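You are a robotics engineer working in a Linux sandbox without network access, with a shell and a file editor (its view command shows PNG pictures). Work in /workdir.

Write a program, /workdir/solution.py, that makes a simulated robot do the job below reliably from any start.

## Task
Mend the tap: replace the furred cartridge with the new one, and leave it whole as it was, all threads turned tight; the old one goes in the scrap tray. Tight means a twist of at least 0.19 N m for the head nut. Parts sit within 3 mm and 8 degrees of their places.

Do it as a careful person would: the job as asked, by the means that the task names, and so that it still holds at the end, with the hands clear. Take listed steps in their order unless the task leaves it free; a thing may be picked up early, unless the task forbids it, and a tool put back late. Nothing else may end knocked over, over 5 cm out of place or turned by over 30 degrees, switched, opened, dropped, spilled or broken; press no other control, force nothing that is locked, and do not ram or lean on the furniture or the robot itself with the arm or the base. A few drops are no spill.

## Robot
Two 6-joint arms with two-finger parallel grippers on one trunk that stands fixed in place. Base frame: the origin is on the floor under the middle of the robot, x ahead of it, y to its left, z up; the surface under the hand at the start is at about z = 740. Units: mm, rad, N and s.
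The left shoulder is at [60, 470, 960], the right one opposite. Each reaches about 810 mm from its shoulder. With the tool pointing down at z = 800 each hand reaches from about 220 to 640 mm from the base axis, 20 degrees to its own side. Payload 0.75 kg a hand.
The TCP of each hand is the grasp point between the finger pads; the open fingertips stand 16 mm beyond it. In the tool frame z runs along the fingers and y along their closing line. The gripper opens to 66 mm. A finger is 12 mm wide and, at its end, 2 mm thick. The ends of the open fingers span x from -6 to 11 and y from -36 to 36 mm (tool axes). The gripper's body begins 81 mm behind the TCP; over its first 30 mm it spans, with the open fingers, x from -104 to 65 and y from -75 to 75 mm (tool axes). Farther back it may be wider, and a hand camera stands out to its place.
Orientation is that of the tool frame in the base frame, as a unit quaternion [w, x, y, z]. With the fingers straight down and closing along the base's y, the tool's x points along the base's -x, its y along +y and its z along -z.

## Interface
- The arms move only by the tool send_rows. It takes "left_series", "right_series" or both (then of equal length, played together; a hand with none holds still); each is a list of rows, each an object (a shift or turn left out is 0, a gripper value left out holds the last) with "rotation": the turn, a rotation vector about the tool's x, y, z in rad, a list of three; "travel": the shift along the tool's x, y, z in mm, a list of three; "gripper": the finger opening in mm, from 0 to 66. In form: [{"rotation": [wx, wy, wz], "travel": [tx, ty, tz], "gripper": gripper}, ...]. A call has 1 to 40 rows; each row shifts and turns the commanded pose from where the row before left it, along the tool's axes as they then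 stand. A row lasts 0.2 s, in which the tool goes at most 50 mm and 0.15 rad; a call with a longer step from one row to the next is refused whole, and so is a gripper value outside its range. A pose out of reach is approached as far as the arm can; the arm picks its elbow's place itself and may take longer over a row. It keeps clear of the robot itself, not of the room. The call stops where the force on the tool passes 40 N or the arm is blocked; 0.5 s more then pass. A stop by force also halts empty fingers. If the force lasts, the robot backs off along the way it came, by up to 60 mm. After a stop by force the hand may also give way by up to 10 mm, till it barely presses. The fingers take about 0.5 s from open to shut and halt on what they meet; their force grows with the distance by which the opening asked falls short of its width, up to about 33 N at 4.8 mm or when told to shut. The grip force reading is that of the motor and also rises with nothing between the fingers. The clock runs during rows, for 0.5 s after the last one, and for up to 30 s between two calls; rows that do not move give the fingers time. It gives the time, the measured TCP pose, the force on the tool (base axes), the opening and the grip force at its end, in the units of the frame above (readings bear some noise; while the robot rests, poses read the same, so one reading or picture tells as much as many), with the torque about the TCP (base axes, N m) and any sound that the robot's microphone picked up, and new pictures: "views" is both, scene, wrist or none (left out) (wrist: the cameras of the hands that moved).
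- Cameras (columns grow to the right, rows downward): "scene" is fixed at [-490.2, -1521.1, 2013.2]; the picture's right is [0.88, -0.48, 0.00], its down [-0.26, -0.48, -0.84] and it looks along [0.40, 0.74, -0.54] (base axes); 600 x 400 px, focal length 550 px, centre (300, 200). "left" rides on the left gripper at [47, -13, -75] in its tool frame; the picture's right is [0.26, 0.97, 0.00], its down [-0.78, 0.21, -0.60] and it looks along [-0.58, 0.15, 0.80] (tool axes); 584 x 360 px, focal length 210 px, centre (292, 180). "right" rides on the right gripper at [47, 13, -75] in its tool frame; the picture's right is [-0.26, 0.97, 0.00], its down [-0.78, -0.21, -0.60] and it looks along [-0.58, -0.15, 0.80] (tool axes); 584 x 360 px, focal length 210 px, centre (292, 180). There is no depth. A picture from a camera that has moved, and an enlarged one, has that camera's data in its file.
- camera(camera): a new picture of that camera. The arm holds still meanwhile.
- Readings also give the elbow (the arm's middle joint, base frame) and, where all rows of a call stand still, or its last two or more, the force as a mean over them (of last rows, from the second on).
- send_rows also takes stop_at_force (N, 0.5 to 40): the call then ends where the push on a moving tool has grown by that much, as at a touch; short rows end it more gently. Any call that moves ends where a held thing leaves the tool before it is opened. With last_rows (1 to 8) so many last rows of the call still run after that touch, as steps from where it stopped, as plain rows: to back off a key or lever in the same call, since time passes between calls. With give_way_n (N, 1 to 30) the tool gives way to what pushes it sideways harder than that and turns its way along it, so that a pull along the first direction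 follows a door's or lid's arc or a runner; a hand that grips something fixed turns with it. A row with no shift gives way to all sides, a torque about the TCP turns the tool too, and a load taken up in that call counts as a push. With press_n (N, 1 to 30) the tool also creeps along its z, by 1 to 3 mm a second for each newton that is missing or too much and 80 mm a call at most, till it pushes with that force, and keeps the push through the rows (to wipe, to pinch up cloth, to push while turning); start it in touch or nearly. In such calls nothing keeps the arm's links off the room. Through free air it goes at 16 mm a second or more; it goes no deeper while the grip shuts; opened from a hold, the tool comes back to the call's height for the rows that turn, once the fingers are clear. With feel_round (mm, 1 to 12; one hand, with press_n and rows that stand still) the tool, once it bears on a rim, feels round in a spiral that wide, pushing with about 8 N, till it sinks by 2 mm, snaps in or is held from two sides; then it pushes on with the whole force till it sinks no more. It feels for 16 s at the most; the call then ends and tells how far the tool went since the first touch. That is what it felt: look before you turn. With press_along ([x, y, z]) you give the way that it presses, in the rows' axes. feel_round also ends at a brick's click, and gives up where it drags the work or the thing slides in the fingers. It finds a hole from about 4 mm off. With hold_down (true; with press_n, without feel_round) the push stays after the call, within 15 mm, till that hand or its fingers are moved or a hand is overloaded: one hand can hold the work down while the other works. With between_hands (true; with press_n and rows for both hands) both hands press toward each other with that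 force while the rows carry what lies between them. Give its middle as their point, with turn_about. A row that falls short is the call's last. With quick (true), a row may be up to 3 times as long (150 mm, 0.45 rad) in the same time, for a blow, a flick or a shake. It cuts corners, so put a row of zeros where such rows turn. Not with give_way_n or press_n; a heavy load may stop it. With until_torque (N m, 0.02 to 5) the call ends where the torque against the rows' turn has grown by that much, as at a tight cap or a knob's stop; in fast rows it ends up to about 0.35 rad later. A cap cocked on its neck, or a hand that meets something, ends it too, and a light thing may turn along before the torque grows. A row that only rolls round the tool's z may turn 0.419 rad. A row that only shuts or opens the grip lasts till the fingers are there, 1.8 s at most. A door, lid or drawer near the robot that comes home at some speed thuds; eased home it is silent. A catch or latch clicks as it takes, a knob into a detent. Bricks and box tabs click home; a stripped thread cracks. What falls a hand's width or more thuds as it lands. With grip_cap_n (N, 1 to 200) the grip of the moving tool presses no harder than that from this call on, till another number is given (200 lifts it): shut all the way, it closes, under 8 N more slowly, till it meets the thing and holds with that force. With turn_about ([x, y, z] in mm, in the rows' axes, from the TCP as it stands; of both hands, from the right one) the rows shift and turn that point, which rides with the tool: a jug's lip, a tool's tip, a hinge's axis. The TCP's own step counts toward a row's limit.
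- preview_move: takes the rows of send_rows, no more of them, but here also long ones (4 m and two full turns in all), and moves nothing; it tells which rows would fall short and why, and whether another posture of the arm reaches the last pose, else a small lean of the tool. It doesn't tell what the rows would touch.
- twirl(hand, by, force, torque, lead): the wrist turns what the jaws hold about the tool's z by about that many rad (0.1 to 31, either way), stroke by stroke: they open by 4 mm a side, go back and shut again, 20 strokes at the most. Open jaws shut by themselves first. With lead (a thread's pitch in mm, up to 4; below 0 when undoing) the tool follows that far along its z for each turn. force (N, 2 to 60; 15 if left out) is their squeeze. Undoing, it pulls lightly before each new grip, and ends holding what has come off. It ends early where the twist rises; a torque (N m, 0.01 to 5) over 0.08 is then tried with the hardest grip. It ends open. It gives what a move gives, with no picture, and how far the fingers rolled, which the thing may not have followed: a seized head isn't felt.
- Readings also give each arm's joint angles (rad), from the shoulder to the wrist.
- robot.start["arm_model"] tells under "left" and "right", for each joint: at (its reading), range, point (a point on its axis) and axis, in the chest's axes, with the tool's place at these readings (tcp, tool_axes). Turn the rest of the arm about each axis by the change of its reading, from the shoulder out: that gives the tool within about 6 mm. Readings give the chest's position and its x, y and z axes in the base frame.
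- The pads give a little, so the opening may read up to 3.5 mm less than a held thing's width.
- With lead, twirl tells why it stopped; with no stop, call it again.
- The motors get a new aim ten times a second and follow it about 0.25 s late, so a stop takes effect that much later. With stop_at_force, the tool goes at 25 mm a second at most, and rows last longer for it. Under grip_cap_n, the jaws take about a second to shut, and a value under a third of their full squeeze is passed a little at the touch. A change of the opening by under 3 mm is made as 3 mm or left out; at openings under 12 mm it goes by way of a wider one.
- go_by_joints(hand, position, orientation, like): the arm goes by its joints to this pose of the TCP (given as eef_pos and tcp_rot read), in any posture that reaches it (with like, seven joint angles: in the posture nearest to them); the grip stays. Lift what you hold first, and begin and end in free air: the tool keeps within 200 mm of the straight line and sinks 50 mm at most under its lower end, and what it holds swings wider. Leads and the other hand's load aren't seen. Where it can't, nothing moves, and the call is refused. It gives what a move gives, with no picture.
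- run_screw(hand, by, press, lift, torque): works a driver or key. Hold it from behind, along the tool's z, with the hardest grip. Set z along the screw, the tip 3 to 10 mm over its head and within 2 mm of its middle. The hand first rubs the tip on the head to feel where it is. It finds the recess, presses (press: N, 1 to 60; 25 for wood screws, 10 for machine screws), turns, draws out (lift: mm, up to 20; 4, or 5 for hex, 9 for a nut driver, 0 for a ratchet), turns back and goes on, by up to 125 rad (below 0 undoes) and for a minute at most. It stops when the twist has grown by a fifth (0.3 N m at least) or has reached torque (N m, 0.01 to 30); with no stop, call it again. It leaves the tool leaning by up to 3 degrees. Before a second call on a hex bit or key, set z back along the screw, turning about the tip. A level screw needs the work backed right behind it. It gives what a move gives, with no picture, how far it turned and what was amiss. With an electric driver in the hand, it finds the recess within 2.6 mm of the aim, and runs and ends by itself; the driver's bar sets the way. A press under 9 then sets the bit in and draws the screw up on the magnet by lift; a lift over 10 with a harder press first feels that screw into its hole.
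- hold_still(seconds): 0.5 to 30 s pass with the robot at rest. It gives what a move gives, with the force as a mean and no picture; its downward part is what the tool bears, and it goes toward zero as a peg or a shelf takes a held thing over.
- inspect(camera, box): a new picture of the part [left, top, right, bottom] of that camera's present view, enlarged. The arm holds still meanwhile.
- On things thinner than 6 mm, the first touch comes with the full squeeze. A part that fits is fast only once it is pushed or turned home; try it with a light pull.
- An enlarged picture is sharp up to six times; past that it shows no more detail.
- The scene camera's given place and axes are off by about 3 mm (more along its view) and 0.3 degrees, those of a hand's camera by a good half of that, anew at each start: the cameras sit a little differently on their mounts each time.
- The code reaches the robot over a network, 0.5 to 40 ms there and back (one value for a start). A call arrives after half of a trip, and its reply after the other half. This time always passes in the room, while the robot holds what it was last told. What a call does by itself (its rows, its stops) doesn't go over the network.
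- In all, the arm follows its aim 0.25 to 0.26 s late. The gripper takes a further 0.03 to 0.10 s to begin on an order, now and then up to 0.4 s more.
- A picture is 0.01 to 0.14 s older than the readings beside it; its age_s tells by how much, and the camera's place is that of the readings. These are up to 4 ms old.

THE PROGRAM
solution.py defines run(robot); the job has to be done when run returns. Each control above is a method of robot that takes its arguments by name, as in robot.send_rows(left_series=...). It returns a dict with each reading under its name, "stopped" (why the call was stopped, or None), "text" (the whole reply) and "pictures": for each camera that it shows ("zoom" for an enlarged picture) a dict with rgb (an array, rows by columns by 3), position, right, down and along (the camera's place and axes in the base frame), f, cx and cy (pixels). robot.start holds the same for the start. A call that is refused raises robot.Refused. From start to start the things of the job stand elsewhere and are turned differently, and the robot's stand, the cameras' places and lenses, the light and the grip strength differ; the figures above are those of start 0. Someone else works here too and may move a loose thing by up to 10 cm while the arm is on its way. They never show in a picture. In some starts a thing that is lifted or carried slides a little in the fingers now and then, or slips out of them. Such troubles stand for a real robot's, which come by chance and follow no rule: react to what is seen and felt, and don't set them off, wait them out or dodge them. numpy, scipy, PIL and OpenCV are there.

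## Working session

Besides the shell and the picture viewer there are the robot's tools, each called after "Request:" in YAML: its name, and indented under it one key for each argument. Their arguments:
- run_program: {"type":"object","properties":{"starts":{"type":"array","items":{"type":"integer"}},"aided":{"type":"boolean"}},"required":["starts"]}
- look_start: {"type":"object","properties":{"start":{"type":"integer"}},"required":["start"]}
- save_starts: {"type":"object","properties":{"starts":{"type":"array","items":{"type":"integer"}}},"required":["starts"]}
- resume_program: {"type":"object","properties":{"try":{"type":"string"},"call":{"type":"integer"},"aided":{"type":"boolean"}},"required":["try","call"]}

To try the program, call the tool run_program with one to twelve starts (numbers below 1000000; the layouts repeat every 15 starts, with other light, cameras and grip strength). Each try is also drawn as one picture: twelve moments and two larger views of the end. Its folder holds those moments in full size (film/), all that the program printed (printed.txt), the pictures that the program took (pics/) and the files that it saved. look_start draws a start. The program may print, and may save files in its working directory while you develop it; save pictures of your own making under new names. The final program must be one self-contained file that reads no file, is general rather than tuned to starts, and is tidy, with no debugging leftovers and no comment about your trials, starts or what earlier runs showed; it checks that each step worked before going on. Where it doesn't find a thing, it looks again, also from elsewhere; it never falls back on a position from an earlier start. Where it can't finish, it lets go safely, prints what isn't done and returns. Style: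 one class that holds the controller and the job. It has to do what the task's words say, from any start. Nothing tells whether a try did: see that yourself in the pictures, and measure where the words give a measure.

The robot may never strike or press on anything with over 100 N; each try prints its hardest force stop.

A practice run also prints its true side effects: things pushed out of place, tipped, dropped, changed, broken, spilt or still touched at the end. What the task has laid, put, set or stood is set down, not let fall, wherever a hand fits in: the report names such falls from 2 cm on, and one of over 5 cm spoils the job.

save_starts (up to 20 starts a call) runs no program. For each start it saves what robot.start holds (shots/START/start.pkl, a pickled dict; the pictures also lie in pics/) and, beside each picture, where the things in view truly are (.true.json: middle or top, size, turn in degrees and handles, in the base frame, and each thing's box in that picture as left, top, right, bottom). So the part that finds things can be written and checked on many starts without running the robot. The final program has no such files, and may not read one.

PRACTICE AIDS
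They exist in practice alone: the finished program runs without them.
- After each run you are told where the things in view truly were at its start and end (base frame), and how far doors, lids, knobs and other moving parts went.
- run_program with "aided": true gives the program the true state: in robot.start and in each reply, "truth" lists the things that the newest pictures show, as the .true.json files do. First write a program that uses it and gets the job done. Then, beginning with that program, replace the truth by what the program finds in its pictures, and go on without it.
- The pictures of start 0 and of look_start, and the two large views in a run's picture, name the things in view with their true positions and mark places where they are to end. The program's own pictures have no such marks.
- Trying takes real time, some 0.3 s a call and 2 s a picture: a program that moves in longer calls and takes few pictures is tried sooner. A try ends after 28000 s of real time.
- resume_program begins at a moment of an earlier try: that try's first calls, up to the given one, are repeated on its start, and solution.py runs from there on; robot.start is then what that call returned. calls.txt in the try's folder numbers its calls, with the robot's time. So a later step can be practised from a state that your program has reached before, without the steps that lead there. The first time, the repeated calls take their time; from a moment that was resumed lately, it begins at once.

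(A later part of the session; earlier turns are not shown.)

```bash
cd /workdir && cat plan.py && cat look.py
```

```text
    # ------------------------------------------------------------ planning

    @staticmethod
    def bearing(arm, point):
        way = np.asarray(point)[:2] - arm.x[15:17]
        return np.arctan2(way[1], way[0])

    @staticmethod
    def stretch(arm, pose):
        """Distance from the shoulder to the wrist."""
        return np.linalg.norm(apply(pose, [0, 0, -200]) - arm.x[15:18])

    def nearer(self, point):
        return min(self.arms, key=lambda arm: np.linalg.norm(point[:2] - arm.x[15:17]))

    @staticmethod
    def carry_z(arm):
        """The carrying height, which grows where a held part has slid down."""
        return CARRY_Z + (max(arm.hold.slide - 4, 0) if arm.hold else 0)

    def lean_for(self, arm, place):
        """The least lean at which the arm reaches over the place with ease."""
        point = np.r_[place[:2], CARRY_Z]
        return next((lean for lean in np.arange(0, 1.2, .05)
                     if self.stretch(arm, tool_frame(point, self.bearing(arm, point), lean)) < 586), 1.2)

    def hub(self, arm, place):
        """An easy pose at the carrying height over the place."""
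        return tool_frame(np.r_[place[:2], self.carry_z(arm)], self.bearing(arm, place), self.lean_for(arm, place))

    def raised(self, arm, pose):
        """The pose lifted to the carrying height, or the hub if the arm can't keep that attitude up there."""
        high = nudged(pose, UP * max(self.carry_z(arm) - pose[2, 3], 0))
        return self.hub(arm, pose[:2, 3]) if is_slanted(pose) or self.stretch(arm, high) > 594 else high

    def posts(self, but=None):
        """Upright posts that enclose all that stands about, but for the parts at one place."""
        posts = list(FIXTURES)
        for part in self.parts:
            height, radius = self.size(part)
            if part.placed and (but is None or np.linalg.norm((self.middle(part) - but)[:2]) > 8):
                along = np.linspace(10, height - 10, 1 if self.stands(part) else 4)
                posts += [(*point[:2], radius, 0, self.top(part)) for point in apply(part.pose, along[:, None] * UP)]
        if self.tray is not None:
            rim = [(a * TRAY_HALF[0], b * TRAY_HALF[1], 0) for s in np.linspace(-1, 1, 9) for a, b in ((s, 1), (s, -1), (1, s), (-1, s))]
            posts += [(x, y, 4, 0, 30) for x, y, _ in apply(self.tray, rim)]
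        return np.array(posts, float)

    def room(self, points, posts):
        """How far the points keep from each post, the leaflet, the robot's stand, and the neighbouring work."""
        x, y, z = points.T[..., None]
        beside = np.hypot(x - posts[:, 0], y - posts[:, 1]) - posts[:, 2]
        leaflet = max([95] + [self.middle(part)[0] + 20 for part in self.parts if part.placed])
        return np.c_[np.maximum(beside, np.maximum(posts[:, 3] - z, z - posts[:, 4])), (leaflet + .55 * z - x) * .85,
                     np.maximum(x - self.right.x[15] - 105, z - 135), np.maximum(y + 300, np.minimum(z - 10, np.maximum(40 - x, z - 110)))]

    def effort(self, arm, poses, opening, posts, bound):
        """What speaks against coming down through these poses: too little room, the reach and a straight wrist."""
        def crowding(tools):
            room = self.room(np.vstack([apply(tool, hand_points(round(opening))) for tool in tools]), posts).min(0)
            return .04 * np.sort(np.maximum(15 - room, 0) ** 2)[-4:].sum()

        if crowding(poses) > bound:
            return np.inf
        path = [solve(arm, self.hub(arm, poses[0][:2, 3]), np.r_[arm.q[0], .5, 1., 0., 1.2, 0.])[0]]
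        for goal in [self.raised(arm, poses[0])] + poses:
            more = route(arm, path[-1], goal, 40.)
            if more is None:
                return np.inf
            path += more
        tools = [true_tool(arm, q)[0] for q in path]
        return (30 * max(.5 - min(q[4] for q in path), 0) + max(max(self.stretch(arm, tool) for tool in tools) - 594, 0)
                + crowding([tool for tool in tools if tool[2, 3] < CARRY_Z - 5]))

    def rank(self, options, effort, bound=300.):
        """Of the options (a cost and a choice), the least sum of cost and effort and its choice; setbacks make it vary."""
        best, least = None, min(cost for cost, _ in options)
        options = [(cost - least + self.chance.random() * min(.4 * self.setbacks, 2), choice) for cost, choice in options]
        for tried, (cost, choice) in enumerate(sorted(options, key=lambda option: option[0])):
            if cost + .01 * tried < bound:
                total = cost + effort(choice, bound - cost)
                bound, best = (total, choice) if total < bound else (bound, best)
        return bound, best

    def easiest(self, options, effort):
        choice = self.rank(options, effort)[1]
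        if choice is None:
            raise Trouble("the arm finds no way to get there")
        return choice

    def headings(self, arm, point):
        """Headings that the wrist can take at the point, each with a cost."""
        return [(abs(turn + .1 * arm.side), self.bearing(arm, point) + turn) for turn in np.arange(-7, 8) * .25]

    def grip_pose(self, part, heading, lean):
        """The tool's pose for a grip on the part, clear of the ground; a flat ring is taken with the fingertips."""
        local = [3.5 + 8 * lean, 0, 16] if part is self.ring and self.stands(part) else PAD
        pose = tool_frame(apply(part.pose, UP * self.hold_place(part)[0]), heading, lean, local)
        return nudged(pose, UP * max(2.5 - self.clearance(pose), 0))

    def clearance(self, tool):
        """The height of the hand's lowest point over the ground under the fingers."""
        return apply(tool, hand_points(0))[:, 2].min() - self.ground(tool[:2, 3])[2]

    def hold_place(self, part):
        return part.grip if self.stands(part) else part.waist

    def opening(self, part):
        return min(self.hold_place(part)[1] + 22, 64)

    def before(self, part, grip):
        """The pose from which the hand looks at the part and goes in for that grip."""
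        return nudged(grip, (-grip[:3, 2] if is_slanted(grip) else UP) * (self.top(part) + 34 - grip[2, 3]))

    def holding(self, arm, point, heading):
        """The tool pose at which the held part rests on the point: upright, or laid if the hand can't lean that far."""
        hold = arm.hold
        lean = np.clip(upright_lean(hold.local[:3, 2]) + hold.tilt, *LEANS)
        axis = tool_frame(point, heading, lean)[:3, :3] @ hold.local[:3, 2]
        return tool_frame(self.resting(hold.part, point, axis)[:3, 3], heading, lean, hold.local[:3, 3])

    def grips(self, arm, part):
        """Options of heading and lean for a grip, and their effort; those cost more from which the part can't be stood up."""
        point, axis = self.middle(part), part.pose[:3, 2]
        usual, posts, options = max(arm.lean, self.lean_for(arm, point)), self.posts(point), []
        along = [(0., np.arctan2(axis[1], axis[0]) + turn) for turn in (0, np.pi)]
        for cost, heading in self.headings(arm, point) if abs(axis[2]) > .96 else along:
            for lean in [usual] if self.is_at(part, AXIS) or self.is_at(part, HOLDER) else [usual, .3, .6, -.3, *LEANS]:
                local = tool_frame(point, heading, lean)[:3, :3].T @ axis
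                turns = quarter_turns(local)
                leaning = (lean != usual) + 2 * abs(lean - usual) + 2 * abs(upright_lean(local) + turns * np.pi / 2 - usual)
                options.append((cost + leaning + abs(turns) * (part is not self.old) * (12 + 30 * part.times_laid), (heading, lean)))

        def effort(choice, bound):
            grip = self.grip_pose(part, *choice)
            return self.effort(arm, [self.before(part, grip), grip], self.opening(part), posts, bound)

        return options, effort

    def placings(self, arm, spots, hover, taker=None):
        """Options of point and heading for the held part, and their effort, with that of the arm that is to take it there."""
        hold = arm.hold

        def effort(choice, bound):
            point, heading = choice
            poses = [self.holding(arm, point + UP * height, heading) for height in (hover, 0)]
            total = self.effort(arm, poses, hold.gap + 20, self.posts(point), bound)
            if taker and total < bound:
                self.put(hold.part, self.at_rest(hold.part, poses[1] @ hold.local), False)
                total += self.rank(*self.grips(taker, hold.part), bound - total + 1)[0]
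            return total

        return [(cost + more, (point, heading)) for cost, point in spots for more, heading in self.headings(arm, point)], effort

    def free_spots(self, arms):
        """Clear points of the table, each with a cost that grows where these arms reach it badly."""
        grid = np.array([(x, y) for x in range(-190, 31, 20) for y in range(-255, 236, 20)], float)
        room = np.min([self.room(np.c_[grid, np.full(len(grid), z)], self.posts()).min(1) for z in (20., 70.)], 0)
        return [(.02 * abs(x + 70) + .01 * abs(y + 135) + max(58 - free, 0) + max(140 - np.hypot(x, y), 0)
                 + sum(20 * max(self.lean_for(arm, (x, y)) - .2, 0) for arm in arms), np.array([x, y, 0.]))
                for (x, y), free in zip(grid, room) if free > 30 and not self.over_tray([x, y, 0])]

    def travel(self, arm, goal, step=25.):
        """Goes to the goal pose by way of a height that clears everything."""
        start = self.pose(arm)
        way = between(start, goal)
        if np.linalg.norm(way[:2]) > 15 or np.linalg.norm(way[3:]) > .6:
            first, last = self.raised(arm, start), self.raised(arm, goal)
            if start[2, 3] < self.carry_z(arm) - 8:
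                self.move(arm, first, 20.)
            if route(arm, arm.q, last, 40.) is None or np.linalg.norm(between(first, last)[3:]) > 2:
                self.move(arm, self.hub(arm, start[:2, 3]))
                self.move(arm, self.hub(arm, goal[:2, 3]))
            if goal[2, 3] < self.carry_z(arm) - 8:
                self.move(arm, last, 20.)
        self.move(arm, goal, step)

    def park(self, arm):
        rest = np.r_[arm.x[15:17] + [200, -150 * arm.side], 300]
        if np.linalg.norm(self.pose(arm)[:3, 3] - rest) > 30:
            self.travel(arm, tool_frame(rest, -.5 * arm.side))

    def make_way(self, arm):
        """Takes the other arm out of this one's way."""
        self.park(self.left if arm is self.right else self.right)

    # ------------------------------------------------------------- looking

    def enlarge(self, arm, points, margin=6):
        """An enlarged picture of that part of the arm's view which holds the points."""
        whole = self.robot.start["pictures"][arm.name]
        size = np.array(whole["rgb"].shape[1::-1])
        pixels = np.clip(project(whole, true_camera(arm, arm.q), points), 0, size)
        low, high = pixels.min(0) - margin, pixels.max(0) + margin
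        box = np.clip(((high - low) / size).max(), 1 / 6, 1) * size
        corner = np.clip((low + high - box) / 2, 0, size - box)
        box = [int(round(v)) for v in (*corner, *(corner + box))]
        return self.call("inspect", camera=arm.name, box=box)["pictures"]["zoom"]

    def whole_view(self, camera):
        return self.call("camera", camera=camera)["pictures"][camera]

    def match(self, arm, picture, outlines, pivot, spread, rounds=1):
        """Fits the outlines, less what the fingers hide of them, to a picture of the arm's camera."""
        camera = true_camera(arm, arm.q)
        tool = inverse(camera) @ self.pose(arm)

        def in_sight(view):
            eye = view[:3, 3]
            return [(kind, points[seen], normals[seen]) for kind, points, normals in outlines(eye)
                    for seen in [~behind_fingers(points, eye, view @ tool, arm.gap)]]

        return fit(picture, camera, in_sight, pivot, spread, self.chance, rounds)

    def landmarks(self, eye):
        screws = [circle((38 * a, 48 * b, 9.3), 4.25, eye) for a in (1, -1) for b in (1, -1)]
        found = [("plate", *block((0, 0), (49.8, 59.8), 8.1, eye, 1.4)),
                 ("screw", *map(np.vstack, zip(*screws))),
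                 ("grey", *block((50, -159.9), (21.9, 49.9), 21.8, eye)),
                 ("hole", *circle((50, -185, 21.8), 12.75, eye))]
        if self.is_at(self.new, HOLDER) and not self.rider(self.new):
            found.append(("brass", *circle((*HOLDER, 50), 15.45, eye)))
        if not any(map(self.on_tap, self.parts)):
            found.append(("bore", *circle(UP * 122, 12.7, eye)))
        for part in [part for part in (self.cap, self.nut, self.ring, self.old, self.new) if self.is_at(part, AXIS)][:1]:
            found += [line for line in lathe(part.drums, stand(UP * part.pose[2, 3], UP), eye) if line[0] != "any"]
        return found

    def camera_jacobian(self, arm, x):
        camera = true_camera(arm, arm.q, x)
        return camera, np.array([between(camera, true_camera(arm, arm.q, x + 1e-5 * e)) for e in np.eye(27)]).T / 1e-5

    def sight(self, arm, first=False):
        """Improves the arm's calibration by the outlines of the tap and the holder; returns whether it saw them."""
        outlines = self.landmarks(true_camera(arm, arm.q)[:3, 3])
        picture = self.enlarge(arm, np.vstack([line[1] for line in outlines]), 30 if first else 6)
        keep = np.ones(27)
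        keep[6:12] = np.exp(-np.abs(arm.q - arm.q_seen).sum() / 1.5)
        arm.x, arm.cov, arm.q_seen = arm.x * keep, arm.cov * np.outer(keep, keep), arm.q.copy()
        arm.cov[6:12, 6:12] += np.diag((1 - keep[6:12] ** 2) * arm.slop ** 2)
        noise = np.diag(np.array([.1, .1, .1, 5e-4, 5e-4, 5e-4]) ** 2)
        prior, jacobian = self.camera_jacobian(arm, arm.x)
        found = self.match(arm, picture, self.landmarks, prior[:3, 3], jacobian @ arm.cov @ jacobian.T + noise, 5 if first else 2)
        if found.good < 25 or found.whole < (.36 if arm.hold is None else .25):
            return False
        camera, x = inverse(found.motion) @ prior, arm.x
        for _ in range(3):
            at, jacobian = self.camera_jacobian(arm, x)
            spread = jacobian @ arm.cov @ jacobian.T + noise
            gain = arm.cov @ jacobian.T @ np.linalg.inv(spread)
            x = arm.x + gain @ (between(at, camera) + jacobian @ (x - arm.x))
        arm.x, arm.cov = x, arm.cov - gain @ (spread - found.spread) @ gain.T
        return True

    def find_tap(self):
        """The place of the tap's blue plate in the base frame, roughly."""
        low, high, total = np.array([150., -400.]), np.array([750., 400.]), 0
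        for picture in self.views:
            score = slab_scores(picture, nudged(camera_frame(picture), -UP * TABLE_Z), blue, (50, 60), 0., 8., low, high)
            total = total + cv2.GaussianBlur(cv2.dilate(np.maximum(score, 0), np.ones((5, 5))), (0, 0), 4)
        return peak(total, low)

    def calibrate(self, arm):
        """Looks at the tap from several sides, to learn where the hand truly is."""
        self.reset(arm, self.find_tap())
        self.make_way(arm)
        bearing, far = self.bearing(arm, AXIS), np.linalg.norm(arm.x[15:17])
        back, way, seen = max(50, far - 530), arm.x[15:17] / far, 0
        for more, z, turn, lean in ((0, 240, 0, 0), (0, 260, .5, 0), (0, 250, 1.3, 0), (0, 250, -.6, 0), (60, 230, 0, .35), (0, 240, 0, 0)):
            self.move(arm, tool_frame(np.r_[way * (back + more), z], bearing + turn * arm.side, lean), rest=1)
            seen += self.sight(arm, not seen)
        if seen < 4:
            self.views = [self.whole_view(camera) for camera in ("scene", "left", "right")]
            raise Trouble("the %s camera has not found the tap" % arm.name)
        arm.lean = self.lean_for(arm, AXIS)
        self.move(arm, tool_frame(np.r_[way * 25, CARRY_Z], self.bearing(arm, AXIS), arm.lean), rest=1)
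        self.sight(arm)

    def look_at(self, arm, place, turn=0.):
        """Aims the hand's camera at a place from high up, with the fingers out of the way."""
        heading = self.bearing(arm, place) + turn
        way = place - 70 * np.array([np.cos(heading), np.sin(heading)]) - arm.x[15:17]
        self.make_way(arm)
        self.travel(arm, tool_frame(np.r_[arm.x[15:17] + unit(way) * np.clip(np.linalg.norm(way), 300, 525), 250], heading))
        if arm.hold is None:
            self.grip(arm, 66)

    def locate_tray(self, arm):
        """Looks for the red tray; returns whether it is in view."""
        picture, camera = self.whole_view(arm.name), true_camera(arm, arm.q)
        low, high, turns = np.array([-250., 0.]), np.array([200., 420.]), np.arange(24) * np.pi / 24
        scores = np.array([slab_scores(picture, camera, red, TRAY_HALF + 1, turn, 26., low, high) for turn in turns])
        if scores.max() < .25:
            return False
        best = scores.max((1, 2)).argmax()
        self.tray = frame(np.r_[peak(scores[best], low), 0], rotm(UP * turns[best]))
        return True

    def find_tray(self):
        for place, turn in (((0, 180), 0), ((-60, 260), .6), ((-60, 120), -.6), ((40, 280), -.6)):
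            self.look_at(self.left, np.array(place, float), turn)
            if self.locate_tray(self.left):
                return
        raise Trouble("the tray is not to be seen")

    def examine(self, arm, part, guesses):
        """Fits the part to a close picture from each guess; returns the best fit's rating and pose, and whether it lacks the ring."""
        def outlines(drums, pose, eye):
            return lathe(drums, pose, eye) + [coil(pose, eye)] * (part is self.spring)

        (height, radius), camera = self.size(part), true_camera(arm, arm.q)
        radius, held = radius + 2 * np.sqrt(guesses[0].spread[:3, :3].max()), bool(arm.hold) and arm.hold.part is part
        box = [(x, y, z) for x in (-radius, radius) for y in (-radius, radius) for z in (-5, height + 10)]
        picture, fits = self.enlarge(arm, np.vstack([apply(guess.pose, box) for guess in guesses])), []
        for bare in [False] + [True] * (self.rider(part) is self.ring):
            for guess in guesses:
                lines = partial(outlines, part.drums if bare else self.drums(part), guess.pose)
                found = self.match(arm, picture, lines, guess.pivot, guess.spread)
                pose, rating = found.motion @ guess.pose, found.whole + found.share
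                if part.name in STREAKS and abs(guess.pose[2, 2]) < .65:  # lying, their edges mirror the table
                    low, high, gain = STREAKS[part.name]
                    rating += gain * ramp(streaks(picture, camera, pose, part.drums[0]), low, high) - .15
                rating = rating * ((found.share > .16 or held) and found.surprise < 5) - guess.doubt
                if part.sought:  # a find counts only if its edges enclose most of the part, and an upright cap by its dot
                    outline = apply(found.motion, np.vstack([line[1] for line in lines(camera[:3, 3])]))
                    rating *= ramp(found.extent / (area(project(picture, camera, outline)) + 1), .4, .72)
                    rating *= .5 if "dot" in found.unseen and guess.pose[2, 2] > .8 else 1
                fits.append(SimpleNamespace(rating=rating, pose=pose, middle=apply(pose, UP * part.waist[0]), bare=bare))
        return max(fits, key=lambda each: each.rating - .1 * each.bare)

    @staticmethod
    def guess(part, pose, spread, doubt=0.):
        """A guess at a part's pose: how far off it may be sideways, in height, in tilt and in turn, and how unlikely it is."""
        return SimpleNamespace(pose=pose, pivot=apply(pose, UP * part.waist[0]), doubt=doubt,
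                               spread=np.diag(np.array(spread)[[0, 0, 1, 2, 2, 3]]) ** 2)

    def accept(self, part, found):
        """Notes where a part was found, and whether its rider has left it."""
        upright = found.pose[2, 2] > .8
        if self.rider(part) and (found.bare and upright or part is self.nut and not upright):
            self.lose(part.carries)
        self.put(part, found.pose)

    def locate(self, arm, part):
        """Looks whether and where exactly a part is."""
        if self.on_tap(part) or self.is_at(part, HOLDER):
            self.sight(arm)
        flat = min(abs(part.pose[2, 2] - level) for level in (1, -1)) < .01
        spread = (6, 1, .02, .01) if flat else (6, 1, .05, .12) if abs(part.pose[2, 2]) < .15 else (6, 3, .12, .12)
        found = self.examine(arm, part, [self.guess(part, part.pose, spread)])
        if found.rating < SEEN - .11 * (bool(arm.hold) + (not self.stands(part)) + min(count_near(part.finds, found.middle, 10), 2)):
            self.put(part, part.pose, False)
            raise Trouble("the %s is not where it was" % part.name)
        self.accept(part, found)

    def check_hold(self, arm):
        """Looks how the held part sits in the fingers and whether it has slid down in them; returns whether it saw that."""
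        hold, tool, guesses = arm.hold, self.pose(arm), []
        axes, pose = np.kron(np.eye(2), tool[:3, :3]), tool @ hold.local
        for slide, scale, doubt in ((0, 1., 0.), (0, 2.5, .08), (12, 1.5, .08), (24, 1.5, .08)):
            spread = axes @ np.diag([3 * scale, .8, 3 * scale, .015, .08 * scale, .01]) ** 2 @ axes.T
            guesses.append(SimpleNamespace(pose=nudged(pose, -UP * slide), pivot=apply(tool, PAD), spread=spread, doubt=doubt))
        found = self.examine(arm, hold.part, guesses)
        if found.rating < SEEN - .12:
            return False
        hold.local = inverse(tool) @ found.pose
        hold.slide += apply(pose, UP * hold.part.waist[0])[2] - found.middle[2]
        return True

    # ----------------------------------------------------------- searching

    def seats(self, part):
        """Feet of the free seats that the part may have fallen into."""
        if part is self.old or part is self.new:
            return [np.r_[place, z] for place, z in ((AXIS, part.home), (HOLDER, 4.))
                    if not self.is_at(self.old, place) and not self.is_at(self.new, place)]
        ledges = [apply(each.pose, UP * each.ledge) for each in self.parts if each.carries is part and each.placed and self.stands(each)]
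        return ledges if part is self.ring or part is self.spring else [UP * part.home]

    def odd_points(self, arm, place):
        """Points round the place at which something is seen that is neither the bench nor known, each with how striking it is."""
        picture, camera = self.whole_view(arm.name), true_camera(arm, arm.q)
        eye, low, height = camera[:3, 3], place - 200, 12.
        colours, inside = top_view(picture, camera, low, place + 200, height, 2.5)
        points = np.dstack([*(np.indices(inside.shape).T * 2.5 + low).T, np.full(inside.shape, height)])
        hidden = behind_fingers(points[::3, ::3].reshape(-1, 3), eye, self.pose(arm), arm.gap).reshape(inside[::3, ::3].shape)
        hidden = cv2.dilate(cv2.resize(hidden.astype(np.uint8), inside.shape[::-1]), np.ones((5, 5)))
        for x, y, radius, bottom, top in self.posts():
            rims = np.vstack([circle((x, y, z), radius + 3, eye)[0] for z in (bottom, top + 3)]) - eye
            corners = (eye[:2] + rims[:, :2] * (height - eye[2]) / rims[:, 2:] - low) / 2.5
            cv2.fillConvexPoly(hidden, cv2.convexHull(corners[:, ::-1].astype(np.int32)), 1)
        x, y = (eye[:2] + (points - eye)[..., :2] * eye[2] / (eye[2] - height)).transpose(2, 0, 1)
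        clear = inside & (hidden == 0) & (np.hypot(np.abs(x) - 38, np.abs(y) - 48) > 11) & (x > -232) & (x < 230)
        bare = np.median(colours[clear & (wood(colours) > .5)], 0)
        paler, yellower = redness(bare) - redness(colours), warmth(colours) - redness(colours) - warmth(bare) + redness(bare)
        odd = np.maximum(ramp(paler, .07, .14), ramp(yellower, .15, .3) * (paler > -.05))
        odd *= clear & ~large_areas((odd > .5) | ~clear)
        odd *= (np.abs(x) > 57) | (np.abs(y) > 67) | (light(colours) > .8 * light(bare)) & (blue(colours) < .5)
        vivid = ramp(np.ptp(colours, axis=-1) / (colours.max(-1) + 1), .5, .65)
        score = blob(odd * np.where(np.abs(y) < 262, 1, .7 * (1 - vivid)))
        tops = np.argwhere((score == cv2.dilate(score, np.ones((21, 21)))) & (score > .1))
        return [(score[i, j], points[i, j]) for i, j in tops]

    def tumbles(self, part, eye, point):
        """Guesses at a part that is seen at the point: standing, lying, leaning, upturned or tipped onto its neck."""
        ways = [(0., 1, (8, 1.5, .02, .01), 0.), (1.52 if part.home == self.new.home else np.pi / 2, 12, (8, 1.5, .05, .18), .05),
                (.7, 6, (8, 4, .25, .25), .25)]
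        ways += [(np.pi, 1, (8, 1.5, .02, .01), .1)] * (part is self.cap or part is self.nut)
        ways += [(2.24, 10, (8, 1.5, .08, .22), .1)] * (part is self.nut)
        guesses = []
        for tilt, count, spread, doubt in ways:
            for turn in np.arange(count) * 2 * np.pi / count:
                axis = rotm(UP * turn) @ [np.sin(tilt), 0, np.cos(tilt)]
                middle = apply(self.resting(part, self.ground(point[:2]), axis), UP * part.waist[0])
                place = eye[:2] + (point - eye)[:2] * (eye[2] - middle[2]) / (eye[2] - point[2])
                guesses.append(self.guess(part, self.resting(part, self.ground(place), axis), spread, doubt))
        return guesses

    def scan(self, part, place, turn, hints, dull):
        """Fits a lost part to its seats, to the hints and to the oddest points round a place, of which the dull ones count less."""
        arm = self.nearer(place)
        self.look_at(arm, place, turn)
        self.sight(arm)
        eye, posts, fits = true_camera(arm, arm.q)[:3, 3], self.posts(), []
        for foot in self.seats(part):
            if np.linalg.norm(foot[:2] - place) < 110:
                found = self.examine(arm, part, [self.guess(part, stand(foot, UP), (1.5, 3, .02, .01)),
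                                                 self.guess(part, stand(foot + 10 * UP, UP), (4, 8, .15, .01), .25)])
                fits += [found] * bool(found.pose[2, 3] > foot[2] - (9 if part is self.nut else 3.5))
        odd = sorted(self.odd_points(arm, place), key=lambda each: -each[0] * .5 ** count_near(dull, each[1], 20))
        for point in (hints + [point for _, point in odd if not count_near(hints, point, 25)])[:4]:
            found = self.examine(arm, part, self.tumbles(part, eye, point))
            in_the_open = self.room(np.linspace(found.middle, eye, 80), posts)[:, :len(posts)].min() > -2
            if in_the_open and found.rating > SEEN - .12:
                fits.append(found)
            else:
                dull.append(point)
        return [found for found in fits if found.rating > SEEN - .12]

    def search(self, part):
        """Looks for a lost part, first round the place where it was last; a doubtful find is looked at from another side."""
        def credit(found):
            agreeing = [other.rating for view in seen if all(each is not found for each in view) for other in view
                        if np.linalg.norm(other.middle - found.middle) < 8 and abs(other.pose[:3, 2] @ found.pose[:3, 2]) > .85]
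            return found.rating + .5 * max(agreeing, default=0) - min(.3 * count_near(part.finds, found.middle, 20), .45)

        last, aside = np.clip(self.middle(part)[:2], [-150, -400], [80, 260]), self.chance.uniform(-.4, .4)
        places = sorted(LOOKOUTS, key=lambda place: np.linalg.norm(place - last))
        views = [(last, turn, []) for turn in (0, .9, -.9)] + [(place, turn, []) for turn in (.4, -.6) for place in places]
        part.sought, seen, dull = part.sought + 1, [], []
        while views:
            place, turn, hints = views.pop(0)
            seen.append(self.scan(part, place, turn + aside, hints, dull))
            fits = sum(seen, [])
            best = max(fits, key=credit, default=None)
            if best and credit(best) > SEEN + (.4 if views else .08):
                part.sought = 0
                part.finds.append(best.middle)
                return self.accept(part, best)
            views[:0] = [(found.middle[:2], turn - np.copysign(.9, turn - .1), [found.middle]) for found in seen[-1]
                         if credit(found) > SEEN and count_near([each.middle for each in fits], found.middle, 25) < 3][:1]
        for other in self.parts:  # an unproven find on the table may be this part
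            if other.finds and other.placed and self.top(other) < 50 and not self.over_tray(self.middle(other)):
                self.put(other, other.pose, False)
                other.sought = 1
        raise Trouble("the %s is not to be seen" % part.name)
```

```bash
cd /workdir && cat vis.py && cat dbg.py sol_dbg.py && cat ed.py
```

```text
# ------------------------------------------------------------------ vision

def camera_frame(picture):
    return frame(picture["position"], np.array([picture["right"], picture["down"], picture["along"]]).T)


def project(picture, camera, points):
    local = (np.asarray(points, float) - camera[:3, 3]) @ camera[:3, :3]
    return local[..., :2] / np.maximum(local[..., 2:], 1.) * picture["f"] + [picture["cx"] - .5, picture["cy"] - .5]


def sample(picture, pixels):
    """Colours at the pixels (an array of rows by columns by 2), and which of them lie in the picture."""
    if "smooth" not in picture:
        picture["smooth"] = cv2.GaussianBlur(picture["rgb"].astype(np.float32), (0, 0), .8)
    image = picture["smooth"]
    u, v = np.moveaxis(np.clip(pixels, -9, 9999).astype(np.float32), -1, 0)
    inside = (u > 0) & (v > 0) & (u < image.shape[1] - 1) & (v < image.shape[0] - 1)
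    return cv2.remap(image, u, v, cv2.INTER_LINEAR, borderMode=cv2.BORDER_REPLICATE), inside


def ramp(x, low, high):
    return np.clip((x - low) / (high - low), 0, 1)


def warmth(c):
    return np.log((c[..., 0] + 6) / (c[..., 2] + 6))


def redness(c):
    return np.log((c[..., 0] + 6) / (c[..., 1] + 6))


def light(c):
    return (c[..., 0] + c[..., 1] + c[..., 2]) / 3 + 2


def wood(c):
    return ramp(warmth(c), .2, .45)


def blue(c):
    return ramp(warmth(c), -.1, -.3)


def red(c):
    return ramp(redness(c), .6, .8)


def grey(c):
    return ramp(np.abs(warmth(c)), .4, .22)


def cream(c):
    return grey(c) * ramp(light(c), 60, 100) * ramp(redness(c), -.16, -.08)


def contrast(inner, outer):
    return ramp(np.linalg.norm(np.log((inner + 10) / (outer + 10)), axis=-1), .12, .9)


EDGES = {
    "any": lambda i, o: .4 * contrast(i, o),
    "plate": lambda i, o: blue(i) * wood(o) * ramp(warmth(o) - warmth(i), .3, 1.6),
    "grey": lambda i, o: grey(i) * wood(o) * ramp(warmth(o) - warmth(i), .2, .7),
    "metal": lambda i, o: grey(i) * (.4 * contrast(i, o) + .6 * wood(o) * ramp(warmth(o) - warmth(i), .2, .6)),
    "screw": lambda i, o: blue(o) * ramp(light(i) / light(o), 1.1, 2.5) * ramp(warmth(i), -.45, -.25),
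    "hole": lambda i, o: grey(o) * ramp(light(o) / light(i), 1.1, 3.),
    "dark": lambda i, o: ramp(light(o) / light(i), 1.2, 3.),
    "dot": lambda i, o: 2 * ramp(warmth(i), -.3, -.6) * ramp(warmth(o) - warmth(i), .2, .8),
    "brass": lambda i, o: ramp(warmth(i), .25, .45) * ramp(redness(i), .35, .25) * ramp(light(i) / light(o), 1.1, 2.),
    "gold": lambda i, o: .4 * contrast(i, o) + .6 * EDGES["brass"](i, o),
    "seal": lambda i, o: ramp(np.abs(redness(i) - redness(o)), .15, .4),
    "steel": lambda i, o: .4 * contrast(i, o) + .4 * EDGES["grey"](i, o),
    "wire": lambda i, o: grey(i) * ramp(light(i) / light(o), 1.15, 2.),
    "bore": lambda i, o: EDGES["brass"](o, i),
    "cream": lambda i, o: cream(i) * contrast(i, o) * ramp(light(i) / light(o), .9, 1.1),
    "green": lambda i, o: ramp(redness(i), -.08, -.25) * ramp(redness(o) - redness(i), .1, .45),
}


def unit(v):
    return v / (np.linalg.norm(v, axis=-1, keepdims=True) + 1e-12)


def across(points, tangents, outs, eye):
    """An outline: its points, and the outward directions across it as seen from eye."""
    normals = unit(np.cross(tangents, eye - points))
    return points, normals * np.sign((normals * outs).sum(-1, keepdims=True))


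def circle(centre, radius, eye):
    angle = np.arange(.5, 8 + int(1.5 * radius)) * 2 * np.pi / (8 + int(1.5 * radius))
    outs = np.c_[np.cos(angle), np.sin(angle), 0 * angle]
    return across(np.asarray(centre, float) + radius * outs, np.cross(UP, outs), outs, eye)


def block(centre, half, height, eye, bevel=0.):
    """Outline of a block that lies on the table."""
    lines = []
    for axis, sign in ((0, 1), (0, -1), (1, 1), (1, -1)):
        out = np.eye(3)[axis] * sign
        along = np.cross(UP, out)
        edge = np.r_[centre, 0.] + out * (half[axis] - bevel)
        edge[2] = bevel if (eye - edge) @ out > bevel else height - bevel
        steps = np.arange(4 - half[1 - axis], half[1 - axis] - 3, 5.)
        points, normals = across(edge + steps[:, None] * along, along, out, eye)
        lines.append((points + bevel * normals, normals))
    return map(np.vstack, zip(*lines))


def stand(foot, axis):
    """A frame with its origin at foot and its z along axis."""
    x = unit(np.cross(np.eye(3)[np.abs(axis).argmin()], axis))
    return frame(foot, np.array([x, np.cross(axis, x), axis]).T)


def lathe(drums, pose, eye):
    """Outlines of a stack of drums (bottom, top, radius, edge kinds of its side and of its ends) along pose's z."""
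    eye, found = apply(inverse(pose), eye), []
    for bottom, top, radius, side, end in drums:
        if abs(pose[2, 2]) > .85:  # upright, a shiny side only mirrors the table and a seal hardly shows
            side, end = {"steel": ("any", end), "gold": ("any", end), "seal": (None, None)}.get(side, (side, end))
        near, far = (top, bottom) if eye[2] > top else (bottom, top)
        if end:
            found.append((end if abs(eye[2] - far) > top - bottom else side or end, *circle(UP * near, radius, eye)))
        if side and np.hypot(*eye[:2]) > radius:
            found.append((side, *circle(UP * far, radius, eye)))
            heights = np.arange(bottom + 1.5, top, 4.)[:, None] * UP
            for turn in np.arccos(radius / np.hypot(*eye[:2])) * np.array([1, -1]):
                out = rotm(UP * turn) @ unit(eye * [1, 1, 0])
                found.append((side, *across(heights + radius * out, UP, out, eye)))
    out = []
    for kind, points, normals in found:
        rays = (points + .3 * normals)[:, None] + unit(eye - points)[:, None] * np.arange(1., 100.)[:, None]
        height, radial = rays[..., 2], np.hypot(rays[..., 0], rays[..., 1])
        seen = ~np.any([((height > bottom) & (height < top) & (radial < radius - .2)).any(1) for bottom, top, radius, *_ in drums], 0)
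        out.append((kind, apply(pose, points[seen]), normals[seen] @ pose[:3, :3].T))
    return out


def coil(pose, eye):
    """Outline of both edges of the spring's wire on the side towards the eye; seen from its end, of the end turn."""
    eye = apply(inverse(pose), eye)
    if abs(unit(eye)[2]) > .8:
        turn, height = np.linspace(-3, 3, 20), np.full(20, 21.1 if eye[2] > 0 else .9)
    else:
        turn, height = (each.ravel() for each in np.meshgrid(np.linspace(-1, 1, 7), 3.3 + 3.85 * np.arange(5)))
        height = height + .61 * turn
    angle = np.arctan2(eye[1], eye[0]) + turn
    outs = np.c_[np.cos(angle), np.sin(angle), 0 * angle]
    points, normals = across(7.8 * outs + height[:, None] * UP, np.cross(UP, outs), UP + outs, eye)
    normals = np.vstack([normals, -normals])
    return "wire", apply(pose, np.vstack([points, points]) + .9 * normals), normals @ pose[:3, :3].T


def behind_fingers(points, eye, tool, gap):
    rays = apply(inverse(tool), eye + unit(points - eye)[:, None] * np.arange(10., 130., 1.5)[:, None])
    x, y, back = np.abs(rays[..., 0] - 3), np.abs(rays[..., 1]) - gap / 2, 19 - rays[..., 2]
    before = np.arange(10., 130., 1.5) < np.linalg.norm(points - eye, axis=1)[:, None]
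    return (before & (back > 0) & (x < 5 + .1 * back + .1 * y) & (y > .05 * back) & (y < 3 + .7 * back)).any(1)


def find_edges(picture, camera, kind, points, normals, reach):
    """Looks up to reach mm across an outline for its edge: points, image places, directions and errors."""
    scale = picture["f"] / np.linalg.norm(points - camera[:3, 3], axis=1).mean()
    span, w = int(reach * scale) + 1, 3 if scale > 1.5 else 2
    pixels = project(picture, camera, points)
    along = project(picture, camera, points + .1 * np.cross(normals, unit(points - camera[:3, 3]))) - pixels
    normal = unit(along[:, ::-1] * [1, -1])
    normal *= np.sign(((project(picture, camera, points + .1 * normals) - pixels) * normal).sum(1))[:, None]
    colours, inside = sample(picture, pixels[:, None] + normal[:, None] * np.arange(-span - w - 1, span + w + 2)[:, None])
    n, rows = 2 * span + 1, np.arange(len(points))
    inner = (colours[:, :n] + colours[:, 1:n + 1]) / 2
    outer = (colours[:, -n - 1:-1] + colours[:, -n:]) / 2
    change = unit(inner - outer)
    slope = ((colours[:, w:w + n] - colours[:, w + 2:w + 2 + n]) * change).sum(-1)
    score = EDGES[kind](inner, outer) * inside[:, :n] * inside[:, -n:]
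    best = (np.sqrt(score) * np.maximum(slope, 0)).argmax(1)
    near = colours[rows[:, None], best[:, None] + np.arange(2 * w + 3)]
    slope = np.maximum((-np.diff(near, axis=1) * change[rows, best][:, None]).sum(-1), 0)
    slope = np.maximum(slope - .3 * slope.max(1, keepdims=True), 0)
    offset = best - span + slope @ (np.arange(2 * w + 2) - w - .5) / (slope.sum(1) + 1e-9)
    ok = score[rows, best] > .1
    places = (pixels + normal * offset[:, None] - [picture["cx"] - .5, picture["cy"] - .5]) / picture["f"]
    error = np.hypot(.15 * scale, .25) / picture["f"] * (2 if kind in ("any", "gold", "steel", "wire") else 1)
    return points[ok], places[ok], normal[ok], np.full(ok.sum(), error)


def motion(pivot, step):
    """The rigid motion that shifts by step[:3] and turns about the pivot by step[3:]."""
    rot = rotm(step[3:])
    return frame(pivot + step[:3] - rot @ pivot, rot)


def evidence(picture, camera, outlines, pivot, steps, width):
    """For each step of the thing, how much of its outlines then lies within width mm of fitting edges."""
    turns, total = Rotation.from_rotvec(steps[:, 3:]).as_matrix().transpose(0, 2, 1), np.zeros(len(steps))
    for kind, points, normals in outlines:
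        (inner, here), (outer, there) = (
            sample(picture, project(picture, camera, (points + way * normals - pivot) @ turns + (pivot + steps[:, :3])[:, None]))
            for way in (-width, width))
        total += (EDGES[kind](inner, outer) * here * there).sum(1)
    return total


def rough_step(picture, camera, lines, pivot, spread, around, chance):
    """The step near the one given that lays most of the lines on fitting edges, by ever finer random trials."""
    belief, draws = np.linalg.inv(spread), chance.multivariate_normal(np.zeros(6), spread, 7000) * 1.4
    steps = around + np.vstack([np.zeros(6), draws[:3000]])
    for k, (width, shrink) in enumerate(((4., .4), (2.5, .2), (1.8, .1), (1.2, .04), (.8, 0.))):
        score = evidence(picture, camera, lines, pivot, steps, width) - .2 * (steps @ belief * steps).sum(1)
        best = steps[np.argsort(-score)[:20]]
        steps = np.vstack([best, np.repeat(best, 40, 0) + shrink * draws[3000 + 800 * k:][:800]])
    return steps[0]


def area(pixels):
    return cv2.contourArea(cv2.convexHull(pixels.astype(np.float32))) if len(pixels) > 2 else 0.


def refine(picture, camera, outlines, pivot, spread, step, reaches):
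    """Improves the step by the edges found within ever smaller reaches of the outlines, and rates the result."""
    belief, information, good = np.linalg.inv(spread), np.zeros((6, 6)), []
    for reach in reaches:
        view = inverse(motion(pivot, step)) @ camera
        lines = outlines(view)
        if not lines:
            break
        points, places, normals, errors = map(np.concatenate, zip(*(find_edges(picture, view, *line, reach) for line in lines)))
        loose = 2 * max(1., reach / 1.5, reach - 1.5)
        for _ in range(4):
            moved = apply(motion(pivot, step), points)
            local = (moved - camera[:3, 3]) @ camera[:3, :3]
            flat = local[:, :2] / local[:, 2:]
            miss = ((flat - places) * normals).sum(1) / errors
            pull = np.c_[normals, -(flat * normals).sum(1)] @ camera[:3, :3].T / (local[:, 2] * errors)[:, None]
            jacobian = np.c_[pull, np.cross(moved - pivot - step[:3], pull)]
            weight = (loose * (1 + (miss / loose) ** 2)) ** -2
            information = jacobian.T @ (jacobian * weight[:, None])
            step = step - np.linalg.solve(information + belief, jacobian.T @ (weight * miss) + belief @ step)
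        good = places[np.abs(miss) < 2] * picture["f"]
    telling = [line for line in lines if line[0] != "any"]
    supports = [evidence(picture, camera, [line], pivot, step[None], .8)[0] for line in telling]
    support, unseen = sum(supports), [line[0] for line, each in zip(telling, supports) if each < .15 * len(line[1])]
    in_view = sum(sample(picture, project(picture, view, line[1])[None])[1].sum() for line in lines)
    return SimpleNamespace(step=step, motion=motion(pivot, step), spread=np.linalg.inv(information + belief), good=len(good), extent=area(good),
                           whole=len(good) / (in_view + 5), share=support / (sum(len(line[1]) for line in telling) + 5),
                           score=len(good) + 1.5 * support, unseen=unseen, surprise=np.sqrt(step @ belief @ step))


def fit(picture, camera, outlines, pivot, spread, chance, rounds=1):
    """Lays outlines(camera) on the picture's edges by a step about the pivot that has the prior covariance spread."""
    def seen_from(view):
        return [outline for outline in outlines(view) if len(outline[1])]

    fits, around = [], np.zeros(6)
    for k in range(rounds):
        step = rough_step(picture, camera, seen_from(camera), pivot, spread * (.3 if k % 2 else 1), around * (k % 2), chance)
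        for wide in ((), (7., 4.))[:rounds]:
            fits.append(refine(picture, camera, seen_from, pivot, spread, step, wide + (2.5, 1.5, 1., 1.)))
        best = max(fits, key=lambda found: found.score)
        around = best.step
    return best


def streaks(picture, camera, pose, drum):
    """How much the light varies round a drum's side in streaks along its axis, as it does on shiny metal."""
    eye, (bottom, top, radius) = apply(inverse(pose), camera[:3, 3]), drum[:3]
    angle, z = np.meshgrid(np.arctan2(eye[1], eye[0]) + np.linspace(-1, 1, 41), np.linspace(bottom + 5, top - 5, 12))
    colours = sample(picture, project(picture, camera, apply(pose, np.dstack([radius * np.cos(angle), radius * np.sin(angle), z]))))[0]
    return np.abs(np.diff(np.log(light(colours) + 8).mean(0))).sum()


def top_view(picture, camera, low, high, height, cell):
    """The picture as seen from straight above on a level plane; rows run along x, columns along y."""
    x, y = np.meshgrid(np.arange(low[0], high[0], cell), np.arange(low[1], high[1], cell), indexing="ij")
    return sample(picture, project(picture, camera, np.dstack([x, y, np.full(x.shape, height)])))


def correlate(image, kernel):
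    return cv2.filter2D(image.astype(np.float32), -1, kernel.astype(np.float32), borderType=cv2.BORDER_CONSTANT)


def blob(image):
    return cv2.GaussianBlur(image, (0, 0), 3.5) - cv2.GaussianBlur(image, (0, 0), 12)


def large_areas(mask):
    """Those parts of a mask that are too wide to be a part of the tap."""
    solid = cv2.morphologyEx(mask.astype(np.uint8), cv2.MORPH_CLOSE, np.ones((3, 3)))
    return cv2.dilate(cv2.morphologyEx(solid, cv2.MORPH_OPEN, cv2.getStructuringElement(cv2.MORPH_ELLIPSE, (33, 33))), np.ones((3, 3))) > 0


def slab_scores(picture, camera, colour, half, turn, height, low, high, cell=2.5):
    """For each place on the table, how well a coloured rectangle on bare wood fits there."""
    colours, inside = top_view(picture, camera, low, high, height, cell)
    x, y = np.mgrid[-110:110.1:cell, -110:110.1:cell]
    beyond = np.maximum(np.abs(x * np.cos(turn) + y * np.sin(turn)) - half[0], np.abs(y * np.cos(turn) - x * np.sin(turn)) - half[1])
    slab, margin = beyond < 0, (beyond >= 0) & (beyond < 20)
    own, bare = colour(colours) * inside, wood(colours) * (1 - colour(colours)) * inside
    return (correlate(own, 1. * slab - margin) + correlate(bare, .3 * margin - .5 * slab)) / slab.sum()


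def peak(score, low, cell=2.5):
    return low + cell * np.array(np.unravel_index(score.argmax(), score.shape))


import zlib,pickle,os,sys,json,traceback,numpy as np,cv2
import tap
from tap import *
np.set_printoptions(precision=1,suppress=True,linewidth=200)
TRUE={'cap':'push cap','nut':'head nut','ring':'thrust ring','old cartridge':'furred cartridge','new cartridge':'new cartridge','spring':'return spring'}
def draw(pic,cam,lines,reach=1.):
    im=pic['rgb'][:,:,::-1].copy()
    def dots(P,col):
        for a in project(pic,cam,P):
            if np.abs(a).max()<2000: cv2.circle(im,tuple(np.round(a*16).astype(int)),14,col,-1,cv2.LINE_AA,4)
    for k,P,N in lines:
        if len(P): dots(P,(0,0,255)); dots(find_edges(pic,cam,k,P,N,reach)[0],(0,255,0))
    return im
class Debug:
    ncall=0; fits=None; ticks=None; tag='pic'; origin=None; logf=None
    def log(s,*a):
        with open('log.txt','a') as f: print(f'#{s.ncall}',*a,file=f)
    def note(s,*a): print(f'#{s.ncall}',*a); s.log('!!',*a)
    def call(s,control,**kw):
        r=super().call(control,**kw); s.ncall+=1
        if not hasattr(s,'trace'): s.trace=[]
        s.trace.append(dict(n=s.ncall,control=control,kw=kw,r={k:v for k,v in r.items() if k!='pictures'},ql=s.left.q.copy(),qr=s.right.q.copy(),cl=s.left.command.copy(),cr=s.right.command.copy(),xl=s.left.x.copy(),xr=s.right.x.copy(),sl=s.left.sag.copy(),sr=s.right.sag.copy()))
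        s.snap()
        if r.get('stopped'): s.log('STOP',r['stopped'][:90])
        for l in r['text'].split('\n'):
            if l.startswith('heard'): s.log(l)
        if control in('inspect','camera'):
            p=list(r['pictures'].values())[0]; s.lastpic=p
            if kw['camera']!='scene':
                arm=getattr(s,kw['camera']); os.makedirs('shots',exist_ok=True); h=arm.hold
                pickle.dump(dict(pic={k:v for k,v in p.items() if k not in('smooth','rgb')},png=cv2.imencode('.png',p['rgb'])[1],cam=true_camera(arm,arm.q),tool=s.pose(arm),gap=arm.gap,arm=arm.name,truth=r.get('truth'),origin=s.origin,tray=s.tray,
                    hold=h and (h.part.name,h.local),parts={q.name:(q.pose.copy(),q.placed,s.rider(q) and s.rider(q).name) for q in s.parts}),open(f'shots/{s.ncall:04d}_{s.tag}.pkl','wb'))
                if control=='camera': s.img(p['rgb'][:,:,::-1].copy(),s.tag)
        return r
    def img(s,im,tag):
        os.makedirs('dbg',exist_ok=True); cv2.imwrite(f'dbg/{s.ncall:04d}_{tag}.jpg',im,[1,90])
    def match(s,arm,picture,outlines,pivot,spread,*a,**k):
        r=super().match(arm,picture,outlines,pivot,spread,*a,**k); s.found=r
        view=inverse(r.motion)@true_camera(arm,arm.q); im=lambda: draw(picture,view,outlines(view[:3,3]))
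        if s.fits is None: s.img(im(),s.tag)
        else: s.fits.append((r,im))
        return r
    def sight(s,arm,*a):
        tool=s.pose(arm); s.tag='sight'; ok=super().sight(arm,*a); d=between(tool,s.pose(arm)); s.tag='pic'
        (s.log if ok or any(p.sought for p in s.parts) else s.note)(f'sight {arm.name[0]} at {tool[:3,3].round()} ok={ok} good={s.found.good} whole={s.found.whole:.2f} shift={d[:3]} rot={np.degrees(d[3:])}'); return ok
    def examine(s,arm,part,guesses):
        s.tag=('held_' if arm.hold else 'at_' if part.placed else 'find_')+part.name[:3]; s.fits=[]; r=super().examine(arm,part,guesses)
        f,im=min(zip(s.fits,guesses*2),key=lambda e:np.abs(e[0][0].motion@e[1].pose-r.pose).sum())[0]; s.fits=None; s.img(im(),s.tag); R=s.pose(arm)[:3,:3] if arm.hold else np.eye(3)
        bad=r.rating<SEEN; big=(bad or np.linalg.norm(f.step[:3])>9 or np.linalg.norm(f.step[3:])>.25) and (part.placed or arm.hold) and len(guesses) in(1,4)
        t=s.truth(part.name); tr='' if not t or s.origin is None else f" true {np.array(t['centre'])-s.origin} tilt {t['tilt']}"
        (s.note if big else s.log)(s.tag,f'r={r.rating:.2f}{"B"*r.bare} step={R.T@f.step[:3]} {np.degrees(R.T@f.step[3:]).round()} at {apply(r.pose,UP*part.waist[0]).round()} ax {np.round(r.pose[:3,2]*10)}')
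        s.log('     ',f'w={f.whole:.2f} sh={f.share:.2f} su={f.surprise:.1f} guess {guesses[0].pivot} gap={arm.gap}',tr); s.tag='pic'; return r
    def search(s,part):
        super().search(part); t=s.truth(part.name)
        s.note('FOUND',part.name[:3],apply(part.pose,UP*max(d[1] for d in part.drums)/2).round(),np.round(part.pose[:3,2]*10),t and s.origin is not None and (np.array(t['centre'])-s.origin,t['tilt']))
    def locate_tray(s,arm):
        old=s.tray; s.tag='tray'; r=super().locate_tray(arm); s.tag='pic'
        t=s.truth('scrap tray'); e=(s.tray[:2,3]-(np.array(t['centre'])-s.origin)[:2]) if t and r else np.zeros(2)
        (s.note if np.linalg.norm(e)>14 else s.log)('tray',r,s.tray is not None and s.tray[:2,3],'err',e,t and r and (np.degrees(np.arctan2(s.tray[1,0],s.tray[0,0]))-t['yaw']+90)%180-90); return r
    def show(s,arm,tag=''):
        s.log(f"t={s.now['time']:.0f} {tag} {arm.name[0]} p={s.pose(arm)[:3,3]} Fz={arm.lift} Tz={arm.twist} gap={arm.gap} q={arm.q.round(2).tolist()}")
    def follow(s,arm,*a,**k):
        super().follow(arm,*a,**k)
        if s.ticks is not None:
            e=between(s.tgoal,s.pose(arm)); s.ticks.append(f'{e[2]:.0f}({e[0]:.0f},{e[1]:.0f}|{arm.lift:.0f})')
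    def lower(s,arm,goal,*a,**k):
        s.ticks=[]; s.tgoal=goal; r=None
        try: r=super().lower(arm,goal,*a,**k); return r
        finally: s.log('lower',' '.join(s.ticks[-6:]),'->',r and np.round(r,1)); s.ticks=None
    def check_hold(s,arm):
        a=arm.hold.slide; r=super().check_hold(arm)
        if abs(arm.hold.slide-a)>5: s.note('slide',arm.hold.part.name[:3],round(arm.hold.slide))
        return r
    def close_on(s,arm,part,*a):
        try: super().close_on(arm,part,*a)
        finally: s.show(arm,'close '+part.name)
    def let_go(s,arm,*a,**k):
        s.show(arm,'let go '+arm.hold.part.name); super().let_go(arm,*a,**k)
    def end_stroke(s,arm,*a):
        s.show(arm,'stroke'); super().end_stroke(arm,*a)
    def attempt(s,action):
        name=getattr(action,'func',action).__name__+' '+' '.join(a.name for a in getattr(action,'args',[]))
        s.log(f"==== {name} t={s.now['time']:.0f}")
        def go():
            try: action()
            except Trouble as e:
                s.log(brief(e)); print(f'#{s.ncall}',str(e)[4:60],'|','>'.join(brief(e).split(' in ')[-1].split('>')[:5])); raise
        import contextlib,io
        out=io.StringIO()
        with contextlib.redirect_stdout(out): super().attempt(go)
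        print(''.join(l for l in out.getvalue().splitlines(1) if not l.startswith('Trouble')),end='')
    def snap(s):
        s.trace[-1]['state']=zlib.compress(pickle.dumps({k:v for k,v in s.__dict__.items() if k not in('robot','trace','lastpic','now','ticks','views','fits')}),1)
    def dump(s): pickle.dump(dict(trace=getattr(s,'trace',[]),left=s.left,right=s.right,start=s.robot.start),open('trace.pkl','wb'))
    @classmethod
    def resume(c,robot,run,n):
        d=pickle.load(open(f'/workdir/runs/{run}/trace.pkl','rb')); s=c.__new__(c); t=[t for t in d['trace'] if t['n']==n][0]
        now={}
        for u in d['trace']:
            if u['n']<=n: now.update(u['r'])
        now.update(robot.start); s.now=now; s.robot=robot; s.__dict__.update(pickle.loads(zlib.decompress(t['state']))); robot.start=d['start']
        return s
    def truth(s,name):
        for t in s.now.get('truth') or []:
            if t['name']==TRUE.get(name,name): return t
def brief(e):
    tb=[f.name for f in traceback.extract_tb(e.__traceback__) if f.filename.endswith('tap.py')]
    return f'{type(e).__name__}: {e} in {">".join(tb)}'
import sys,os; sys.path.insert(0,'/workdir')
from dbg import *
class J(Debug,TapMender): pass
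def run(robot):
    s=J(robot)
    t=s.truth('cap'); s.origin=t and np.array(t['centre'])*[1,1,0]+[0,0,740]
    try: s.run(); print('calls',s.ncall)
    except Exception as e:
        s.note(brief(e)); s.log(traceback.format_exc())
    finally: s.dump()
def sub(f,*pairs):
    s=open(f).read()
    for a,b in pairs:
        assert s.count(a)==1,(f,a,s.count(a))
        s=s.replace(a,b)
    open(f,'w').write(s)
def cut(f,a,b,new):
    s=open(f).read(); i=s.index(a); j=s.index(b,i) if b else len(s); open(f,'w').write(s[:i]+new+s[j:])
```

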